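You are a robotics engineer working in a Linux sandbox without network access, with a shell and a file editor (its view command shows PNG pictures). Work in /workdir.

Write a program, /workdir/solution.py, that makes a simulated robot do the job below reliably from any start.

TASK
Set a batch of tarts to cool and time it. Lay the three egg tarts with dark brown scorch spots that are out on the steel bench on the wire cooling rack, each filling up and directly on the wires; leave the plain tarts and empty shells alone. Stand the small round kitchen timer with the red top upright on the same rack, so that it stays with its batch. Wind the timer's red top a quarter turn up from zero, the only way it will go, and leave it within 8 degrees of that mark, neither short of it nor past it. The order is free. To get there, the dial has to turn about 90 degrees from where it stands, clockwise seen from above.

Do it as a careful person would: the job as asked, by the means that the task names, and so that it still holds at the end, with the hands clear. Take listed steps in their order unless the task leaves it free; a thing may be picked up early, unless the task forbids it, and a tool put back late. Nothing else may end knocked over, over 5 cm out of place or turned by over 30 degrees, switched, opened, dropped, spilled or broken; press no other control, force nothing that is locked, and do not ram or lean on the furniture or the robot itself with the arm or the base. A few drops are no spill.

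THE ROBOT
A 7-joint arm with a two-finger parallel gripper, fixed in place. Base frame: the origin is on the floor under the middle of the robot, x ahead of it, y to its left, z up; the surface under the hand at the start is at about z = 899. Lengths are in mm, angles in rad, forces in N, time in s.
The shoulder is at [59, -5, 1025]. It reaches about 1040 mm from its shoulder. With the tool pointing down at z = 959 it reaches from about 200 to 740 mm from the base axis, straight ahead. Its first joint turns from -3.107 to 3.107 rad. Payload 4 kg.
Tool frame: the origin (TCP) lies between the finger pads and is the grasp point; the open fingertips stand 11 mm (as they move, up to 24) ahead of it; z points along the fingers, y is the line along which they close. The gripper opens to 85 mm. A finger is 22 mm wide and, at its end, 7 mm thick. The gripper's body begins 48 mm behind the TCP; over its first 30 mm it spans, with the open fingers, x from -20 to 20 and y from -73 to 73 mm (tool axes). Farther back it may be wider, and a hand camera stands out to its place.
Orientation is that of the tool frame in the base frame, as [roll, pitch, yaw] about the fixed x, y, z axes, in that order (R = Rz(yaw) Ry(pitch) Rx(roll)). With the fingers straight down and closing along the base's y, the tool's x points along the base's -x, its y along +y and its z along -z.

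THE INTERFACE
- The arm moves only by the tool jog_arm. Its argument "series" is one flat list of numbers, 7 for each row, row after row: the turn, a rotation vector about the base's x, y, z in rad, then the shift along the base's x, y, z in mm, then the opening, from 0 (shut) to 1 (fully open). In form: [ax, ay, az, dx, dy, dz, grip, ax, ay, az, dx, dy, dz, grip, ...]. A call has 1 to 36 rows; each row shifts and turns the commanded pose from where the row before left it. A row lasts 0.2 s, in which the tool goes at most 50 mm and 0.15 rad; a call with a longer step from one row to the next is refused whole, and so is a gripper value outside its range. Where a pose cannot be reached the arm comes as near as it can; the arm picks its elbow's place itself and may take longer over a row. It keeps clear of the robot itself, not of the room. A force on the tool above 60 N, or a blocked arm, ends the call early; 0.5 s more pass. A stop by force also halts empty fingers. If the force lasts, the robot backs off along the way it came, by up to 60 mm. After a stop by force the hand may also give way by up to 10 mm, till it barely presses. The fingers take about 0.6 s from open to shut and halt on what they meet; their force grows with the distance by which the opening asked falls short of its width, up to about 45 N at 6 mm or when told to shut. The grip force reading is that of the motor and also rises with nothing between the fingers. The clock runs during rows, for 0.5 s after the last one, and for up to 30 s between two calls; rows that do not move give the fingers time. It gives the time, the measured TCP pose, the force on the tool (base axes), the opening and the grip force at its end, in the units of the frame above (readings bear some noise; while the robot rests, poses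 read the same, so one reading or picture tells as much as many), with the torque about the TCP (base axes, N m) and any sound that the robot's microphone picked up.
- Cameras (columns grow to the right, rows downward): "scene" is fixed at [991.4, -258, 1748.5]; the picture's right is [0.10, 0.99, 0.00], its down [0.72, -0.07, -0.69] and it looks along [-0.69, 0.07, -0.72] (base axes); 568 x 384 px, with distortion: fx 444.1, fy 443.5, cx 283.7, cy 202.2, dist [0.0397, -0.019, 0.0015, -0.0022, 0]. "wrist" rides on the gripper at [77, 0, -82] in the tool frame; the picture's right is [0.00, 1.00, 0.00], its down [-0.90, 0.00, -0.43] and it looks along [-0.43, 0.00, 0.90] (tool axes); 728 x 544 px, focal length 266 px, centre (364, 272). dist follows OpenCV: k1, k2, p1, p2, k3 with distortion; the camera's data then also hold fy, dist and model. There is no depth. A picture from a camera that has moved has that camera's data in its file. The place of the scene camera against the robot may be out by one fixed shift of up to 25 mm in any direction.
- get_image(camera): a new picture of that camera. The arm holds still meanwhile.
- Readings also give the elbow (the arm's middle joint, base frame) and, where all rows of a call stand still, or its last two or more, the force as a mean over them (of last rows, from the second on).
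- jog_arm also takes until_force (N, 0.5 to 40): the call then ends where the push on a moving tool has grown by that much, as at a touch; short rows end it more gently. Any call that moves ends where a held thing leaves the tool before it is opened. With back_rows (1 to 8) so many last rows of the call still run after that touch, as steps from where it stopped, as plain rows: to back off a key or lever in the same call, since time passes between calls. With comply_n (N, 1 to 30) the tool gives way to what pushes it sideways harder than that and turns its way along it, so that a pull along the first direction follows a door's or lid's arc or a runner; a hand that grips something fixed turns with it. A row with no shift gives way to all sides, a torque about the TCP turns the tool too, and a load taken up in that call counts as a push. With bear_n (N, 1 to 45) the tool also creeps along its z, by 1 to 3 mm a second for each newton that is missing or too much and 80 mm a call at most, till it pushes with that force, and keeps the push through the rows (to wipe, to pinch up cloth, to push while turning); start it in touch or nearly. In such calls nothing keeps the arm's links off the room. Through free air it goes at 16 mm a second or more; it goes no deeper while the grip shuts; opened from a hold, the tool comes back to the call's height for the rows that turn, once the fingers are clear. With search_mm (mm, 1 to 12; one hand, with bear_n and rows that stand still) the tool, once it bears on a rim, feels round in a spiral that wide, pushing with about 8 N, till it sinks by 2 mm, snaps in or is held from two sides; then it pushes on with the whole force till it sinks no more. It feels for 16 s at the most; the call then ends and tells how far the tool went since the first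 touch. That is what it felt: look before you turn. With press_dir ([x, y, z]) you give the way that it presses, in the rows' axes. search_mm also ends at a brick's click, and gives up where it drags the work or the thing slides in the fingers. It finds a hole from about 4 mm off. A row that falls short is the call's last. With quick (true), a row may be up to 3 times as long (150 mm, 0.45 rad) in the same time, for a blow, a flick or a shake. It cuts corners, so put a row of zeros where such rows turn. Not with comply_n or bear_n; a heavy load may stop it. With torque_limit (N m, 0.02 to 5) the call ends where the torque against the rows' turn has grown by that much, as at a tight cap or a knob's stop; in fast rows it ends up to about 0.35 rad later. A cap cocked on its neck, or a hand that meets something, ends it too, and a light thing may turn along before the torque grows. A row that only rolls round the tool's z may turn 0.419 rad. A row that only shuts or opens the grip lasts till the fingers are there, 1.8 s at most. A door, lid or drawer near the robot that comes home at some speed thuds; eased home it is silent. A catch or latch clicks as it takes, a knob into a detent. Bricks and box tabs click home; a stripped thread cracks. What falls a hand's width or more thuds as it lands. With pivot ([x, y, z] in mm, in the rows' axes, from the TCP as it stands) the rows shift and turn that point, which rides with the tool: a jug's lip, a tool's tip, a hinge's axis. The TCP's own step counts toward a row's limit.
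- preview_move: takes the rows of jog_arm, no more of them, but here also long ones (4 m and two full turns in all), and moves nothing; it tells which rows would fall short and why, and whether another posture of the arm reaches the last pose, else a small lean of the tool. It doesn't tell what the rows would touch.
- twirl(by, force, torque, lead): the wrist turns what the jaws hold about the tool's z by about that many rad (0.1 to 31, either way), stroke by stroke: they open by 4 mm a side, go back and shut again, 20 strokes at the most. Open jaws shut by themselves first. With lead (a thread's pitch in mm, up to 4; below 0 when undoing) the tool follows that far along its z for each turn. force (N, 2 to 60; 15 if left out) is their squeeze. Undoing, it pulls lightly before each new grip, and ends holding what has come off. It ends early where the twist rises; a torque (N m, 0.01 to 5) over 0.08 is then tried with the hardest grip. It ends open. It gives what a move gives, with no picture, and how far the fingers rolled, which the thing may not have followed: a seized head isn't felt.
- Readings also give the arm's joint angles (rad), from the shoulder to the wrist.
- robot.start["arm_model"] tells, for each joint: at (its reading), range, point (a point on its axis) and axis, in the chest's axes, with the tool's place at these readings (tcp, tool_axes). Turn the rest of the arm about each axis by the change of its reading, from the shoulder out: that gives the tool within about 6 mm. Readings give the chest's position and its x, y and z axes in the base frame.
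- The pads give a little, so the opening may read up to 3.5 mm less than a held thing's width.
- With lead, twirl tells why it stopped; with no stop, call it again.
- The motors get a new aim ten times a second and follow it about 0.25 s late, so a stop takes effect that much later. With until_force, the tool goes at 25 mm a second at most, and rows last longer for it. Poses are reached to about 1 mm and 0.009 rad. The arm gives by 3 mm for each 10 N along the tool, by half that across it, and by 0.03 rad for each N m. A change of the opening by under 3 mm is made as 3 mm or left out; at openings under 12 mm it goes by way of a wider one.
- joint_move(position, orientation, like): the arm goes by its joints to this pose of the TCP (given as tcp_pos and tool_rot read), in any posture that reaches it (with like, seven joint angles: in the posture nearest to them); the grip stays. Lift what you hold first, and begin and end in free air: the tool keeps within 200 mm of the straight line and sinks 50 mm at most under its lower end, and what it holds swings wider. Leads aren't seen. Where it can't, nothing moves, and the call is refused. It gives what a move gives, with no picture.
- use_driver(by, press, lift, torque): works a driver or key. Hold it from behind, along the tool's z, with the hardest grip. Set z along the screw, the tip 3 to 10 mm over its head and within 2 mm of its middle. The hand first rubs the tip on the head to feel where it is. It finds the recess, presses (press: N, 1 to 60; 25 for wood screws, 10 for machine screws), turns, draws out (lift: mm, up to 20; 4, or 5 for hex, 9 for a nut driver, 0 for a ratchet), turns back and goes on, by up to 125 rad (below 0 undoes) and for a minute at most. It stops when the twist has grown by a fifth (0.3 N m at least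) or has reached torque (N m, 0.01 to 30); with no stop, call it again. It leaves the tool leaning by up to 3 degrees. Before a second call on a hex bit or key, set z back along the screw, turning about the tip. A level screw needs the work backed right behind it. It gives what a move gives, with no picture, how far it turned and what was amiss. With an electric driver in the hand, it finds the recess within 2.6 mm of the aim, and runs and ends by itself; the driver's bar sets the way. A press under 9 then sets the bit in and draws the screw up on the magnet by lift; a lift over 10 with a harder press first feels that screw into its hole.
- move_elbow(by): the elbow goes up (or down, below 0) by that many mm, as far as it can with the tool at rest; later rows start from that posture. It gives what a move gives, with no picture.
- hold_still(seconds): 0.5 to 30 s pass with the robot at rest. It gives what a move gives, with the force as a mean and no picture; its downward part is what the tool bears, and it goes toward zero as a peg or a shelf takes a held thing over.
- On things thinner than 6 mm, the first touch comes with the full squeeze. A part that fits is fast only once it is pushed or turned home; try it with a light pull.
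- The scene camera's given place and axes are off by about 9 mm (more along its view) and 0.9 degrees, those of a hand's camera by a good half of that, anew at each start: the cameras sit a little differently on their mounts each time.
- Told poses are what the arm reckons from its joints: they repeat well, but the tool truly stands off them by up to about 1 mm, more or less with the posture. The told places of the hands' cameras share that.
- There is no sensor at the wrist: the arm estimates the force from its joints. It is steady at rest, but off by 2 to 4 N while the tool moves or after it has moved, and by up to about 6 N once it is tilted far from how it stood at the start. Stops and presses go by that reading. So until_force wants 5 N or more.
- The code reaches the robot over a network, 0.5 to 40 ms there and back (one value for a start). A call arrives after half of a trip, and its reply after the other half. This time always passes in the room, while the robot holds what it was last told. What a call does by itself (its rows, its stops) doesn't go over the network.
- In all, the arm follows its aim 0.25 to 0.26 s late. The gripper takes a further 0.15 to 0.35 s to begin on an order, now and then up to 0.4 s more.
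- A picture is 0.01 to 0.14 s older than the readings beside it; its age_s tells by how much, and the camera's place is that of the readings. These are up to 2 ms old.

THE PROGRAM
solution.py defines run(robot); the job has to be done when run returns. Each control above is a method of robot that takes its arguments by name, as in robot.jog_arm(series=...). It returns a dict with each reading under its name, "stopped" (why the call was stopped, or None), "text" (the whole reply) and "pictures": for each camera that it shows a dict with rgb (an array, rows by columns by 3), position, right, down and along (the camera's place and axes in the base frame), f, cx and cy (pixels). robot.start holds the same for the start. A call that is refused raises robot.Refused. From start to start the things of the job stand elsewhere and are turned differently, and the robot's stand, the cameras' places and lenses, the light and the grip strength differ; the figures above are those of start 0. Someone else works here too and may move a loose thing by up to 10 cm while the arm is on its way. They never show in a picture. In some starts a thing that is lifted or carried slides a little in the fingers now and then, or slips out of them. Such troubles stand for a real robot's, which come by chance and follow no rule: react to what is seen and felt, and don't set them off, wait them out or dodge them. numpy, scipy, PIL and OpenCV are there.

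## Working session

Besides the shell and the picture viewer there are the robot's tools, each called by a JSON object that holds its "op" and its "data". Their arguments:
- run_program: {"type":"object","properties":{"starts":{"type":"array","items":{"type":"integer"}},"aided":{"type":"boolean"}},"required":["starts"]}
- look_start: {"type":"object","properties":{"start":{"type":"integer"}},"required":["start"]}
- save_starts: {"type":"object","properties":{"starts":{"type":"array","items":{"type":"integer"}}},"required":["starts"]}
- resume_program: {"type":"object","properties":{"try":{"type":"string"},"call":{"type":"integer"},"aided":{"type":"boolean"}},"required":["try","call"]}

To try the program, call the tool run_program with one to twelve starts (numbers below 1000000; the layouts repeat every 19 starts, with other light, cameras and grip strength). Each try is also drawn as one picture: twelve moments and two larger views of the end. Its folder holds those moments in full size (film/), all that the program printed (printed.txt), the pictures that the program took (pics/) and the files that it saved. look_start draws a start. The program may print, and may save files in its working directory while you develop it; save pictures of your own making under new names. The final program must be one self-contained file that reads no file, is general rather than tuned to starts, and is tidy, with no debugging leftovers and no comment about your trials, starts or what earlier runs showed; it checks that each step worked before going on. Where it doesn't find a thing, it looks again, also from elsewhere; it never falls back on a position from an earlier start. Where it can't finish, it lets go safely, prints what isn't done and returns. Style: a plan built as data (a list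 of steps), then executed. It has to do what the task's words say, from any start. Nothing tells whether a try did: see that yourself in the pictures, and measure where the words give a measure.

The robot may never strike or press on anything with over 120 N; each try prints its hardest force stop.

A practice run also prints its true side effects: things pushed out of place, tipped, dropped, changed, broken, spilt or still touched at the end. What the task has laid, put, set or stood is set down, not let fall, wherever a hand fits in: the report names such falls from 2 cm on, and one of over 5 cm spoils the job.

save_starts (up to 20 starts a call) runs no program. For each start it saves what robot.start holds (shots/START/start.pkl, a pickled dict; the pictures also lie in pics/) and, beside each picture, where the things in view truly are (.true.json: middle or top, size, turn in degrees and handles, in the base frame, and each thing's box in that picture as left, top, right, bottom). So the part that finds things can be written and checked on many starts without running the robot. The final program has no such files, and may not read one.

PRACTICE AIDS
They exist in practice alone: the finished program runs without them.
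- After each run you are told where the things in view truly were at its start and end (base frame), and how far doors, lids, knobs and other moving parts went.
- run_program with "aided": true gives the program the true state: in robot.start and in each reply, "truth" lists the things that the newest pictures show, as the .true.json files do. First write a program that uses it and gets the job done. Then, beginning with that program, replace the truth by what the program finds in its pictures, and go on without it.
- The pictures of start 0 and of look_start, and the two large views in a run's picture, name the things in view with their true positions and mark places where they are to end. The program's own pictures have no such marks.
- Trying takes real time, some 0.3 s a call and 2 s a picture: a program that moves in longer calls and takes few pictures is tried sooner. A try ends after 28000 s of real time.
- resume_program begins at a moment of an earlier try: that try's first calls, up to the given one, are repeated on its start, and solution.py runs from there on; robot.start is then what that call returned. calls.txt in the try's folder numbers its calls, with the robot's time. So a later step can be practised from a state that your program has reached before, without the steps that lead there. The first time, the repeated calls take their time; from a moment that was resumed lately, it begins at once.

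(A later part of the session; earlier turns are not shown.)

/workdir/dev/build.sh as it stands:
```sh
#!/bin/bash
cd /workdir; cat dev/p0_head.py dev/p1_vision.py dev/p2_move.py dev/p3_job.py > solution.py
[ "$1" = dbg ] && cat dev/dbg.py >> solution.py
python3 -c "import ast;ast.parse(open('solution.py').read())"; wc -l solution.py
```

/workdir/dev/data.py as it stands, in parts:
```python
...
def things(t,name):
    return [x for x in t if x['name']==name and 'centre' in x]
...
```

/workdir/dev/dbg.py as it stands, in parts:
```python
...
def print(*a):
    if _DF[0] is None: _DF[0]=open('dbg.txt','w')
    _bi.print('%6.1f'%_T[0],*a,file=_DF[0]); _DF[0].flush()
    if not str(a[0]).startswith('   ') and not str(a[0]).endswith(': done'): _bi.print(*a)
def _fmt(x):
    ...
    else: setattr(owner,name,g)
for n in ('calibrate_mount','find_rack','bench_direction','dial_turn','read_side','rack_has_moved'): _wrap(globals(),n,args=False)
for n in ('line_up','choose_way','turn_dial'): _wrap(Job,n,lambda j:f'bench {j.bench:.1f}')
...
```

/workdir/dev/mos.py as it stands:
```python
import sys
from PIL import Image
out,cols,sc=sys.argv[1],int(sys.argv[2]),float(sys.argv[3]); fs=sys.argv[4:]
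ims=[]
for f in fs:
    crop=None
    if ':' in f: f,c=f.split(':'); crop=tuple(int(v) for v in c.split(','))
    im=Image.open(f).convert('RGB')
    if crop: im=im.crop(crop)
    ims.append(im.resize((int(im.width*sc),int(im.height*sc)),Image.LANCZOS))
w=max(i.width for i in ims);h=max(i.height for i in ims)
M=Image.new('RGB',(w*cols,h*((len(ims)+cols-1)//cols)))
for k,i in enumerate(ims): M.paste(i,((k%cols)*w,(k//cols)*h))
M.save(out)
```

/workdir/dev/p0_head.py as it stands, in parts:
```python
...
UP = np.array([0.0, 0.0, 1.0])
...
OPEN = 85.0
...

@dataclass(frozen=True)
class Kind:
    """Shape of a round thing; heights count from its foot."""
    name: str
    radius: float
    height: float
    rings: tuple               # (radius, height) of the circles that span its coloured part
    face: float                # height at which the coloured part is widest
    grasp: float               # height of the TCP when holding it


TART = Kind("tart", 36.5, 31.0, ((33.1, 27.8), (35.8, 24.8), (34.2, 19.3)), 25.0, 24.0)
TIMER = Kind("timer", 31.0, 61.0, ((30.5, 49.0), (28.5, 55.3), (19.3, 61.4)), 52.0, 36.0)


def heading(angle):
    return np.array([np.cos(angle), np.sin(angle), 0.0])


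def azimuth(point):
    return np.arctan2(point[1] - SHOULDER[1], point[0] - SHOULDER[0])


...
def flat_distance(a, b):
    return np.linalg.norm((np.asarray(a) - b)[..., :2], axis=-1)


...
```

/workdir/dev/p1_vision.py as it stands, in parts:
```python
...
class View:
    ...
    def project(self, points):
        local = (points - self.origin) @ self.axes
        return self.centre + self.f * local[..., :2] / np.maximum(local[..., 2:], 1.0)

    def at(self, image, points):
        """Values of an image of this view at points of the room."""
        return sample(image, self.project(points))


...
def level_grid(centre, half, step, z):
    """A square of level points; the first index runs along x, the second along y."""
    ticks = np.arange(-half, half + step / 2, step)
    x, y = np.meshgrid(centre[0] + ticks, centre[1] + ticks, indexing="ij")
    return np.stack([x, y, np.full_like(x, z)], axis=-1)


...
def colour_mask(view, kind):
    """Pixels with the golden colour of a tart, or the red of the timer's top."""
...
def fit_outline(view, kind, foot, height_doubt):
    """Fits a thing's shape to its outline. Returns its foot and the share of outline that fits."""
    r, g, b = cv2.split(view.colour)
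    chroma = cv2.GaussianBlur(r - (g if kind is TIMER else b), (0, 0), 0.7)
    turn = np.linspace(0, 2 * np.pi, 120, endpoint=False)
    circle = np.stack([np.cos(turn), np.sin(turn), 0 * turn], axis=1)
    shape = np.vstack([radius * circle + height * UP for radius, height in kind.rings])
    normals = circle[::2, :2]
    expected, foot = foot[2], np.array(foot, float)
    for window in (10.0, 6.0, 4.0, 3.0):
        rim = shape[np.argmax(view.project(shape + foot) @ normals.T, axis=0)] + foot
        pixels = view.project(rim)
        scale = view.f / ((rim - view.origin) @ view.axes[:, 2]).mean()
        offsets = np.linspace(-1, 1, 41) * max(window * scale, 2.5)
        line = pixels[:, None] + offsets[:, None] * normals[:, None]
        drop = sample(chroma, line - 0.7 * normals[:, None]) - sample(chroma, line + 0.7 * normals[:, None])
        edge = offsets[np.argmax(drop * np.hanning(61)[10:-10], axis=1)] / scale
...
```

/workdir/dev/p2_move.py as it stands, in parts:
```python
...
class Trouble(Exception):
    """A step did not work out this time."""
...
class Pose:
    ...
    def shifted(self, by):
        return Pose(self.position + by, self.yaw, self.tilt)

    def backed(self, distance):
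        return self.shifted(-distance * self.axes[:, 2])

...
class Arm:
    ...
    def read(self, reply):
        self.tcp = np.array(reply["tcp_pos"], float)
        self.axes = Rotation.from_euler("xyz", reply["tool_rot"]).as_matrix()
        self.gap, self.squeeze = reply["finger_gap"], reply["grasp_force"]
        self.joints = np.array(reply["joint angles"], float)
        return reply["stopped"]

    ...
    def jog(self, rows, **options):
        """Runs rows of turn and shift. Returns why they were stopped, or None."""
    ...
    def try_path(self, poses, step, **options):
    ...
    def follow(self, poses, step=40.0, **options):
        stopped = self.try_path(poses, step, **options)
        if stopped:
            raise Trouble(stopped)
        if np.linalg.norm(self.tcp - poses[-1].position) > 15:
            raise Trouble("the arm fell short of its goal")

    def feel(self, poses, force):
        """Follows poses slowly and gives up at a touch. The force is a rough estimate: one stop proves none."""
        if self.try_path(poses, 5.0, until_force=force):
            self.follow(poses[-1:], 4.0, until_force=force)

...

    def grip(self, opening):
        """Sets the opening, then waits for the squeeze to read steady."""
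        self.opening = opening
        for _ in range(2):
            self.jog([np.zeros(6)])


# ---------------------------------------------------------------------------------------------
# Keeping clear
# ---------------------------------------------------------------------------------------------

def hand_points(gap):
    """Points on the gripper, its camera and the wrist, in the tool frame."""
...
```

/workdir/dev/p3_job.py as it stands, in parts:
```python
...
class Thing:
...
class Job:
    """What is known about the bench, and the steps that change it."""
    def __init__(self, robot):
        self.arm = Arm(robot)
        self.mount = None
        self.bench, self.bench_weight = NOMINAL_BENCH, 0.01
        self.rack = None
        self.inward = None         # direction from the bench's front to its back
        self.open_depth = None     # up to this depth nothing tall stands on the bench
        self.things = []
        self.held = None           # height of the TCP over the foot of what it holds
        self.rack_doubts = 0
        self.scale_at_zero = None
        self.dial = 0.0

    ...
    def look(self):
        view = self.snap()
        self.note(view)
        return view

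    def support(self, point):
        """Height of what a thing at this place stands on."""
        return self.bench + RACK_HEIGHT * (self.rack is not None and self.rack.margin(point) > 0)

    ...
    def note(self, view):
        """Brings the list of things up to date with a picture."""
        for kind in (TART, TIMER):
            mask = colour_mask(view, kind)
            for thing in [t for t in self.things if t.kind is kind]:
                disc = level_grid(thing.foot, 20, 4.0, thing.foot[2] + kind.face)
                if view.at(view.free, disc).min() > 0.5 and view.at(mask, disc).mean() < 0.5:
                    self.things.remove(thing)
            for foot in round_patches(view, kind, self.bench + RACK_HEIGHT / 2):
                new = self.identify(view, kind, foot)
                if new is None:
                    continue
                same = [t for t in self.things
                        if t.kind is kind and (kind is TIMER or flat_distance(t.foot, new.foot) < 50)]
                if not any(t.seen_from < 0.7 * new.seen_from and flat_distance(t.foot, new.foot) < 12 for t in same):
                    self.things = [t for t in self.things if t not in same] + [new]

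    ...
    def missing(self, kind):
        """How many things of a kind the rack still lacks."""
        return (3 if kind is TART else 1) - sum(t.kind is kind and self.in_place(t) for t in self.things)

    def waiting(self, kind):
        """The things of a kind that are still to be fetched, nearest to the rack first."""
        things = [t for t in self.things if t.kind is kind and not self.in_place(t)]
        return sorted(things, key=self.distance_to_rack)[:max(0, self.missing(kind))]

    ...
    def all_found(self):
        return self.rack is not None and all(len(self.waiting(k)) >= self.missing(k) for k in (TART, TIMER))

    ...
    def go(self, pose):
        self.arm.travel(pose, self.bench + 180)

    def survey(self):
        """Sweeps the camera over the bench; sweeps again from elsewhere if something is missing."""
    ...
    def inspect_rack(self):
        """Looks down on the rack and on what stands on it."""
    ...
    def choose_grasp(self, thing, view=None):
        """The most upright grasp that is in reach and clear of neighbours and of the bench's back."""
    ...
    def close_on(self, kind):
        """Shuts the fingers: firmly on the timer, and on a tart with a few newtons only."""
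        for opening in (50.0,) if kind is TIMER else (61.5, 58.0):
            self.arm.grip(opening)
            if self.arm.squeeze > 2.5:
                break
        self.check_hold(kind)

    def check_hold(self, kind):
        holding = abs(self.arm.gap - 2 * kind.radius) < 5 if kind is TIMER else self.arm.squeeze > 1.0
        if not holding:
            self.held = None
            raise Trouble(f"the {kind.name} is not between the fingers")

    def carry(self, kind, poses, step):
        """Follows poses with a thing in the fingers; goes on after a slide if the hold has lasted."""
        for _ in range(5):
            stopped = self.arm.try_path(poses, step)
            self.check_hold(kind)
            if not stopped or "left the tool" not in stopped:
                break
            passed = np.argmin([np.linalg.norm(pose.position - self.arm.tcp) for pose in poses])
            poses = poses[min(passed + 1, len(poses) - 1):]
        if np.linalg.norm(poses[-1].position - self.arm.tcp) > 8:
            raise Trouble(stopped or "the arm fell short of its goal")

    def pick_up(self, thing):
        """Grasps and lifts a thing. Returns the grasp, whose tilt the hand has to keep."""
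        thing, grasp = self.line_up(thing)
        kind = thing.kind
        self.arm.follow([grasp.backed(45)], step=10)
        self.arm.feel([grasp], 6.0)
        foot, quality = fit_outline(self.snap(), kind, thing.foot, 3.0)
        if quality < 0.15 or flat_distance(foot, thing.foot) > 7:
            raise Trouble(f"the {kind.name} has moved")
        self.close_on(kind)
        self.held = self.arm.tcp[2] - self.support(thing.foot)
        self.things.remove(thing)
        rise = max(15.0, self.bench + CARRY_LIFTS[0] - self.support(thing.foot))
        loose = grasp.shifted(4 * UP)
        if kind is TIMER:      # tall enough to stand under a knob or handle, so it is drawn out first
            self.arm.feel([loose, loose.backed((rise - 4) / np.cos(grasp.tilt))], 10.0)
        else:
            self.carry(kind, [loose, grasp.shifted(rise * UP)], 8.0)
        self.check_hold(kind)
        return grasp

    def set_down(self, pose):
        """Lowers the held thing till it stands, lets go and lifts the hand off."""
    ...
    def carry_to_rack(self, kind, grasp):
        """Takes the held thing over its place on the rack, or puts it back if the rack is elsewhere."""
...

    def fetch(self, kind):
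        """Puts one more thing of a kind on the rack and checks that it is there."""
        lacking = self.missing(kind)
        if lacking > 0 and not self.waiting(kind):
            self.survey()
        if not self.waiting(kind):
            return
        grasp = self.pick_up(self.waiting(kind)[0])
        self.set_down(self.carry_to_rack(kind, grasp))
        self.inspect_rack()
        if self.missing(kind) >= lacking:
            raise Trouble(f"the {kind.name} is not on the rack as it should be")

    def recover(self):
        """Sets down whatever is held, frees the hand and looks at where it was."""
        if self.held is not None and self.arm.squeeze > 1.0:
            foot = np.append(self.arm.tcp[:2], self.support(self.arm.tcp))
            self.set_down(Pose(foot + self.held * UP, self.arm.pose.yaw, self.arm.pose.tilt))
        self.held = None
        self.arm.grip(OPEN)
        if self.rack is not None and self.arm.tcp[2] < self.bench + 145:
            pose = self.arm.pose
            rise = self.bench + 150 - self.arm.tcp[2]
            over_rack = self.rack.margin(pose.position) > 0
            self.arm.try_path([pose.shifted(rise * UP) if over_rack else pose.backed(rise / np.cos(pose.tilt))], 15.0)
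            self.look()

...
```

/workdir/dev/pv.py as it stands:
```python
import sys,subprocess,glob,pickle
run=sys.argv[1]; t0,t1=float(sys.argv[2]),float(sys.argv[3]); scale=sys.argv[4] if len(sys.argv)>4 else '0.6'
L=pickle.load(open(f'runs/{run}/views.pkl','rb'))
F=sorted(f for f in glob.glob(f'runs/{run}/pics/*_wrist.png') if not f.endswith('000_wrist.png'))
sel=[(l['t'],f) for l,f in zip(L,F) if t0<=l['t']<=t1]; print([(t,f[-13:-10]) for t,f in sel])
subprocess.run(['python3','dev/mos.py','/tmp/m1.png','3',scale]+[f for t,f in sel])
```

View /tmp/m1.png

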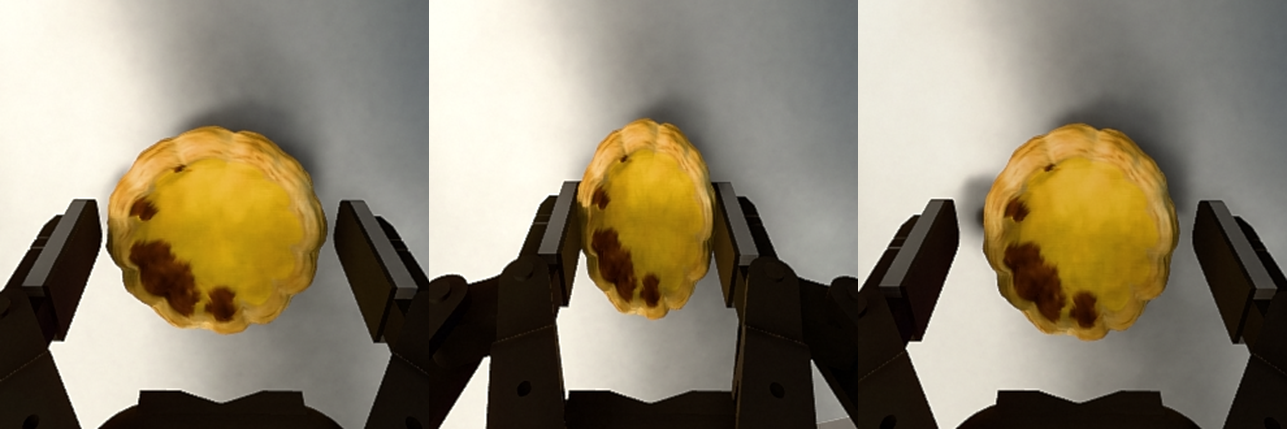

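```bash
cd /workdir && cat > dev/sub.py <<'E'
def sub(p,*pairs):
    s=open(p).read()
    for a,b in pairs:
        assert s.count(a)==1,(p,a,s.count(a))
        s=s.replace(a,b)
    open(p,'w').write(s)
E
python3 - <<'E'
import sys; sys.path.insert(0,'dev')
from sub import sub
sub('dev/p0_head.py',
('''    grasp: float               # height of the TCP when holding it

''','''    grasp: float               # height of the TCP when holding it
    opening: float             # opening that holds it

    def shape(self):
        """Points round its coloured part."""
        circle = np.array([heading(angle) for angle in np.linspace(0, 2 * np.pi, 120, endpoint=False)])
        return np.vstack([radius * circle + height * UP for radius, height in self.rings])

'''),
('25.0, 24.0)\n','25.0, 24.0, 58.0)     # squeezed by 5 N\n'),
('52.0, 36.0)\n','52.0, 36.0, 50.0)\n\n# A tart that lies on its side: the lean of its axis, and the height of its middle.\nTIPPED_LEAN, TIPPED_MIDDLE = np.radians(60), 26.5\n'))
sub('dev/p1_vision.py',
('''    turn = np.linspace(0, 2 * np.pi, 120, endpoint=False)
    circle = np.stack([np.cos(turn), np.sin(turn), 0 * turn], axis=1)
    shape = np.vstack([radius * circle + height * UP for radius, height in kind.rings])
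    normals = circle[::2, :2]
''','''    shape = kind.shape()
    normals = np.array([heading(angle)[:2] for angle in np.linspace(0, 2 * np.pi, 60, endpoint=False)])
'''),
('''@dataclass
class Rack:''','''def find_tipped_tart(views, around, support):
    """The middle of a tart that lies on its side near a point, and the way its filling faces; or None."""
    masks = [colour_mask(view, TART) * view.free for view in views]
    shape = TART.shape()[::6] - TART.height / 2 * UP

    def middle(x):
        return np.array([x[0], x[1], support(x) + TIPPED_MIDDLE])

    def mismatch(x):
        points = Rotation.from_rotvec(TIPPED_LEAN * heading(x[2] / 30 + np.pi / 2)).apply(shape) + middle(x)
        shared, joint = 0.0, 1.0
        for view, mask in zip(views, masks):
            hull = cv2.convexHull((16 * view.project(points)).astype(np.int32))
            inside = cv2.fillConvexPoly(np.zeros(mask.shape, np.uint8), hull, 1, shift=4)
            near = cv2.polylines(inside.copy(), [hull], True, 1, 24, shift=4)
            shared += mask[inside > 0].sum()
            joint += view.free[inside > 0].sum() + mask[near > inside].sum()
        return 1 - shared / joint

    grid = level_grid(around, 170, 3.0, support(around) + TIPPED_MIDDLE + 5)
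    golden = cv2.GaussianBlur(np.mean([v.at(m, grid) for v, m in zip(views, masks)], axis=0), (0, 0), 5)
    patches = grid[(golden > 0.3) & (golden == ndimage.maximum_filter(golden, 21))]
    fits = []
    for patch in sorted(patches, key=lambda point: flat_distance(point, around))[:4]:
        guesses = [np.append((patch - 9 * heading(yaw))[:2], 30 * yaw) for yaw in np.arange(16) * np.pi / 8]
        for guess in sorted(guesses, key=mismatch)[:3]:
            simplex = guess + np.vstack([np.zeros(3), 5 * np.eye(3)])
            fits.append(optimize.minimize(mismatch, guess, method="Nelder-Mead",
                                          options={"initial_simplex": simplex, "maxfev": 50}))
    best = min(fits, key=lambda fit: fit.fun, default=None)
    return (middle(best.x), best.x[2] / 30) if best is not None and best.fun < 0.3 else None


@dataclass
class Rack:'''))
sub('dev/p2_move.py',
('''        self.joints = np.array(reply["joint angles"], float)
''','''        self.joints, self.clock = np.array(reply["joint angles"], float), reply["t"]
'''),
('''    def grip(self, opening):
        """Sets the opening, then waits for the squeeze to read steady."""
        self.opening = opening
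        for _ in range(2):
            self.jog([np.zeros(6)])
''','''    def grip(self, opening):
        self.opening = opening
        self.jog([np.zeros(6)])
        self.settle()

    def settle(self):
        """Lets the fingers come to rest. On soft things they hunt a little, which draws a call out."""
        for _ in range(6):
            began = self.clock
            if not self.jog([np.zeros(6)]) and self.clock - began < 0.95:
                return
'''))
sub('dev/p3_job.py',
('''        self.rack_doubts = 0
''','''        self.lost_at = None        # where a thing was last had, if it has not been seen standing since
        self.rack_doubts = 0
'''),
('''            self.things.remove(thing)
            raise Trouble(f"the {kind.name} cannot be made out")
''','''            self.things.remove(thing)
            raise Trouble(f"the {kind.name} cannot be made out")
'''),
('''        """Shuts the fingers: firmly on the timer, and on a tart with a few newtons only."""
        for opening in (50.0,) if kind is TIMER else (61.5, 58.0):
            self.arm.grip(opening)
            if self.arm.squeeze > 2.5:
                break
''','''        self.arm.grip(kind.opening)
'''),
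('''            self.held = None
            raise Trouble(f"the {kind.name} is not between the fingers")
''','''            self.held, self.lost_at = None, self.arm.tcp
            raise Trouble(f"the {kind.name} is not between the fingers")
'''),
('''            stopped = self.arm.try_path(poses, step)
            self.check_hold(kind)
''','''            stopped = self.arm.try_path(poses, step)
            if stopped:
                self.arm.settle()
            self.check_hold(kind)
'''),
('''        loose = grasp.shifted(4 * UP)
        if kind is TIMER:      # tall enough to stand under a knob or handle, so it is drawn out first
            self.arm.feel([loose, loose.backed((rise - 4) / np.cos(grasp.tilt))], 10.0)
        else:
            self.carry(kind, [loose, grasp.shifted(rise * UP)], 8.0)
        self.check_hold(kind)
''','''        loose = grasp.shifted(6 * UP)
        self.carry(kind, [loose], 4.0)
        self.arm.settle()
        self.check_hold(kind)
        if kind is TIMER:      # tall enough to stand under a knob or handle, so it is drawn out first
            self.arm.feel([loose.backed((rise - 6) / np.cos(grasp.tilt))], 10.0)
            self.check_hold(kind)
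        else:
            self.carry(kind, [grasp.shifted(rise * UP)], 8.0)
'''),
('''    def fetch(self, kind):
        """Puts one more thing of a kind on the rack and checks that it is there."""
        lacking = self.missing(kind)
        if lacking > 0 and not self.waiting(kind):
            self.survey()
        if not self.waiting(kind):
            return
        grasp = self.pick_up(self.waiting(kind)[0])
        self.set_down(self.carry_to_rack(kind, grasp))
        self.inspect_rack()
''','''    def look_round(self, place):
        """Looks at a place from three sides."""
        foot = np.append(place[:2], self.support(place))
        above = self.choose_grasp(Thing(TART, foot, 0.0)).backed(150)
        views = []
        for along, across in ((-90, -20), (0, -90), (90, -20)):
            pose = above.shifted(along * heading(self.inward + np.pi / 2) + across * heading(self.inward))
            self.go(min((pose.shifted(-d * heading(azimuth(foot))) for d in (0, 40, 80)), key=Pose.strain))
            views.append(self.look())
        return views

    def right_tart(self, middle, yaw):
        """Nudges the upper rim of a tart that lies on its side, so that it rocks back onto its base."""
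        foot = middle - TIPPED_MIDDLE * UP
        hand = self.choose_grasp(Thing(TART, foot, 0.0))
        start, end = (Pose(foot + 52 * UP + out * heading(yaw), hand.yaw, hand.tilt).backed(24) for out in (32, -16))
        self.go(start.backed(90))
        self.arm.grip(0.0)
        self.arm.follow([start.backed(30)], step=15)
        self.arm.feel([start], 7.0)
        self.arm.feel([end], 7.0)
        self.arm.follow([end.backed(90)], step=15)
        self.arm.grip(OPEN)

    def search(self):
        """Finds what is unaccounted for: round the place where it was lost, else on the whole bench."""
        place, self.lost_at = self.lost_at, None
        for _ in range(0 if place is None else 4):
            views = self.look_round(place)
            tipped = find_tipped_tart(views, place, self.support)
            if tipped is None:
                break
            place = tipped[0]
            self.things = [t for t in self.things if flat_distance(t.foot, place) > 40]
            self.right_tart(*tipped)
        if not self.all_found():
            self.survey()

    def fetch(self, kind):
        """Puts one more thing of a kind on the rack and checks that it is there."""
        if self.missing(kind) > 0 and (not self.waiting(kind) or self.lost_at is not None and not self.all_found()):
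            self.search()
        if not self.waiting(kind):
            return
        lacking, thing = self.missing(kind), self.waiting(kind)[0]
        self.lost_at = thing.foot
        landing = self.carry_to_rack(kind, self.pick_up(thing))
        self.lost_at = landing.position
        self.set_down(landing)
        self.inspect_rack()
'''),
('''            raise Trouble(f"the {kind.name} is not on the rack as it should be")
''','''            raise Trouble(f"the {kind.name} is not on the rack as it should be")
        self.lost_at = None
'''),
('''            self.set_down(Pose(foot + self.held * UP, self.arm.pose.yaw, self.arm.pose.tilt))
''','''            self.set_down(Pose(foot + self.held * UP, self.arm.pose.yaw, self.arm.pose.tilt))
            self.lost_at = foot
'''))
sub('dev/dbg.py',("'rack_has_moved')","'rack_has_moved','find_tipped_tart')"))
E
sed -n 62,72p runs/012_start45/calls.txt | tr '\n' ';'
dev/build.sh dbg; cat >> solution.py <<'E'

def _run(robot):
    job=Job(robot); job.mount=np.array([-3.2,-5.6,-5.0]); job.bench=896.; job.bench_weight=3.
    job.rack=Rack(np.array([369.8,-367.4,914.]),np.radians(-39.1)); job.inward=-0.68; job.open_depth=job.rack.centre@heading(job.inward)+150
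    job.things=[Thing(TIMER,np.array([851.9,-117.1,896.]),500),Thing(TART,np.array([487.,-311,914.]),350)]
    job.all_found=lambda:True
    for p in ([59.6,-702.9,958.],[221.3,-648.4,958.]):
        job.lost_at=np.array(p); job.search(); print('things',_fmt(job.things))
E
```

```text
62 100.2 s jog_arm;63 100.2 s get_image;64 108.3 s jog_arm;65 111.8 s jog_arm;66 111.9 s get_image;67 114.7 s jog_arm;68 114.7 s get_image;69 117.5 s jog_arm;70 117.6 s get_image;71 120.4 s jog_arm;72 120.4 s get_image;1175 solution.py
```

{"op": "resume_program", "data": {"try": "012_start45", "call": 63}}

```text
start 45: the program ran to its end; ended at 251 s after 120 calls; force stops 0; side effects: none; picture: runs/020_start45/film.png
truly, at the start (base frame, mm): portuguese egg tart middle [224.0, -648.0, 911.0], turned -70.0 degrees; cooling rack top [372.0, -365.0, 914.0], turned -129.0 degrees; portuguese egg tart middle [60.0, -703.0, 911.0], turned -73.0 degrees; portuguese egg tart middle [524.0, -86.0, 911.0], turned 58.0 degrees; kitchen timer middle [854.0, -114.0, 913.0], turned -172.0 degrees; dial middle [854.0, -114.0, 943.0], turned to 0.0 degrees (shut 0.0, open 355.0); cooling rack middle [372.0, -365.0, 905.0], turned -129.0 degrees; pastry brush middle [545.0, -477.0, 903.0], turned -129.0 degrees; fork-crimped curry puff middle [755.0, -340.0, 928.0], turned -129.0 degrees; floured pastry board middle [754.0, -341.0, 907.0], turned -129.0 degrees; pastry tool drawer middle [639.0, -98.0, 753.0], slid to 0.0 (shut 0.0, open 350.0)
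truly, at the end (base frame, mm): portuguese egg tart middle [227.0, -654.0, 911.0], turned -74.0 degrees; cooling rack top [372.0, -365.0, 914.0], turned -129.0 degrees; portuguese egg tart middle [54.0, -717.0, 911.0], turned -71.0 degrees; portuguese egg tart middle [489.0, -311.0, 929.0], turned 61.0 degrees; kitchen timer middle [854.0, -114.0, 913.0], turned -172.0 degrees; dial middle [854.0, -114.0, 943.0], turned to 0.0 degrees (shut 0.0, open 355.0); tongs middle [312.0, -724.0, 911.0], turned -129.0 degrees; serving plate middle [164.0, -969.0, 908.0], turned -129.0 degrees
truly, parts that move: dial turns from 0 (shut) to 355 (open) degrees: 0 at the start, 0 to 0 on the way, 0 at the end; pastry tool drawer slides from 0 (shut) to 350 (open) mm: 0 at the start, 0 to 0 on the way, 0 at the end; kitchen scale tare button slides from 0 (shut) to 2 (open) mm: -0 at the start, -0 to -0 on the way, -0 at the end; stationery drawer slides from 0 (shut) to 350 (open) mm: 0 at the start, 0 to 0 on the way, 0 at the end; four-tart box lid turns from 0 (shut) to 115 (open) degrees: 110.2 at the start, 110.2 to 110.2 on the way, 110.2 at the end
things (timer[ 851.9 -117.1  896. ], tart[ 487. -311.  914.])
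things (timer[ 851.9 -117.1  896. ], tart[ 487. -311.  914.], tart[ 224.3 -654.   893.8])
J |q3| 0.27 |q5| 0.56 q6 1.00..1.53 |q7| 1.39 q4 1.41
```

```bash
cd /workdir && cut -c1-200 runs/020_start45/dbg.txt | head -50; python3 dev/pv.py 020_start45 100 260 0.42; python3 - <<'E'
import glob,subprocess
F=sorted(glob.glob('/workdir/runs/020_start45/pics/*_wrist.png')); print(len(F))
subprocess.run(['python3','dev/mos.py','/tmp/m1.png','6','0.42']+[f+':110,60,620,420' for f in F[-24:]])
E
```

```text
 104.2    . find_tipped_tart  -> ([  73.5 -690.9  922.5], 0.99) 
 108.0    . grip (0.00) -> None gap 0.0 sq 16.5 at [  74.  -640.1 1058. ]
 118.1    . grip (85.00) -> None gap 85.0 sq 0.0 at [  47.4 -679.5 1058.4]
 121.8    . find_tipped_tart  -> ([  51.8 -712.5  922.6], 1.59) 
 126.2    . grip (0.00) -> None gap 0.0 sq 12.4 at [  13.5 -650.5 1051.1]
 136.1    . grip (85.00) -> None gap 85.0 sq 0.0 at [  14.6 -698.5 1052.6]
 140.1    . find_tipped_tart  -> ([  51.7 -717.2  922.7], 2.45) 
 144.3    . grip (0.00) -> None gap 0.0 sq 17.2 at [ -10.8 -666.5 1052.3]
 154.1    . grip (85.00) -> None gap 85.0 sq 0.0 at [  26.1 -697.2 1050.8]
 157.8    . find_tipped_tart  -> ([  51.  -716.4  922.8], 2.43) 
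 162.0    . grip (0.00) -> None gap 0.0 sq 15.6 at [ -11.4 -665.7 1051.6]
 171.9    . grip (85.00) -> None gap 85.0 sq 0.1 at [  25.  -696.7 1051.8]
 171.9 things (timer[ 851.9 -117.1  896. ], tart[ 487. -311.  914.])
 176.2    . find_tipped_tart  -> ([ 244.9 -669.5  922.9], 5.61) 
 180.5    . grip (0.00) -> None gap 0.0 sq 16.6 at [ 231.9 -659.8 1050.8]
 190.4    . grip (85.00) -> None gap 85.0 sq 0.1 at [ 194.7 -629.6 1051. ]
 195.8    . find_tipped_tart  -> ([  54.6 -714.9  922.8], 0.76) 
 203.6    . grip (0.00) -> None gap 0.0 sq 16.7 at [  41.2 -661.9 1052.3]
 213.8    . grip (85.00) -> None gap 85.0 sq 0.1 at [   5.1 -695.6 1051.6]
 217.7    . find_tipped_tart  -> ([  52.2 -717.7  922.9], 2.43) 
 221.9    . grip (0.00) -> None gap 0.0 sq 16.6 at [  -9.6 -667.6 1051.6]
 231.8    . grip (85.00) -> None gap 85.0 sq 0.2 at [  26.8 -698.7 1052.1]
 237.2    . find_tipped_tart  -> ([  51.6 -717.5  922.9], 2.42) 
 241.2    . grip (0.00) -> None gap 0.0 sq 17.4 at [ -10.7 -666.5 1051.5]
 251.1    . grip (85.00) -> None gap 85.0 sq 0.0 at [  26.2 -698.  1051.3]
 251.1 things (timer[ 851.9 -117.1  896. ], tart[ 487. -311.  914.], tart[ 224.3 -654.   893.8])
 251.1    . cpu 9 s, pictures 24
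 251.1 J |q3| 0.27 |q5| 0.56 q6 1.00..1.53 |q7| 1.39 q4 1.41
[(101.4, '082'), (102.6, '085'), (104.2, '087'), (119.0, '089'), (120.2, '102'), (121.8, '105'), (137.3, '107'), (138.5, '120'), (140.1, '122'), (155.2, '124'), (156.4, '137'), (157.8, '139'), (173.2, '141'), (174.6, '154'), (176.2, '156'), (191.8, '158'), (194.2, '171'), (195.8, '173'), (215.2, '175'), (216.3, '188'), (217.7, '190'), (233.7, '192'), (235.1, '204'), (237.2, '207')]
25
```

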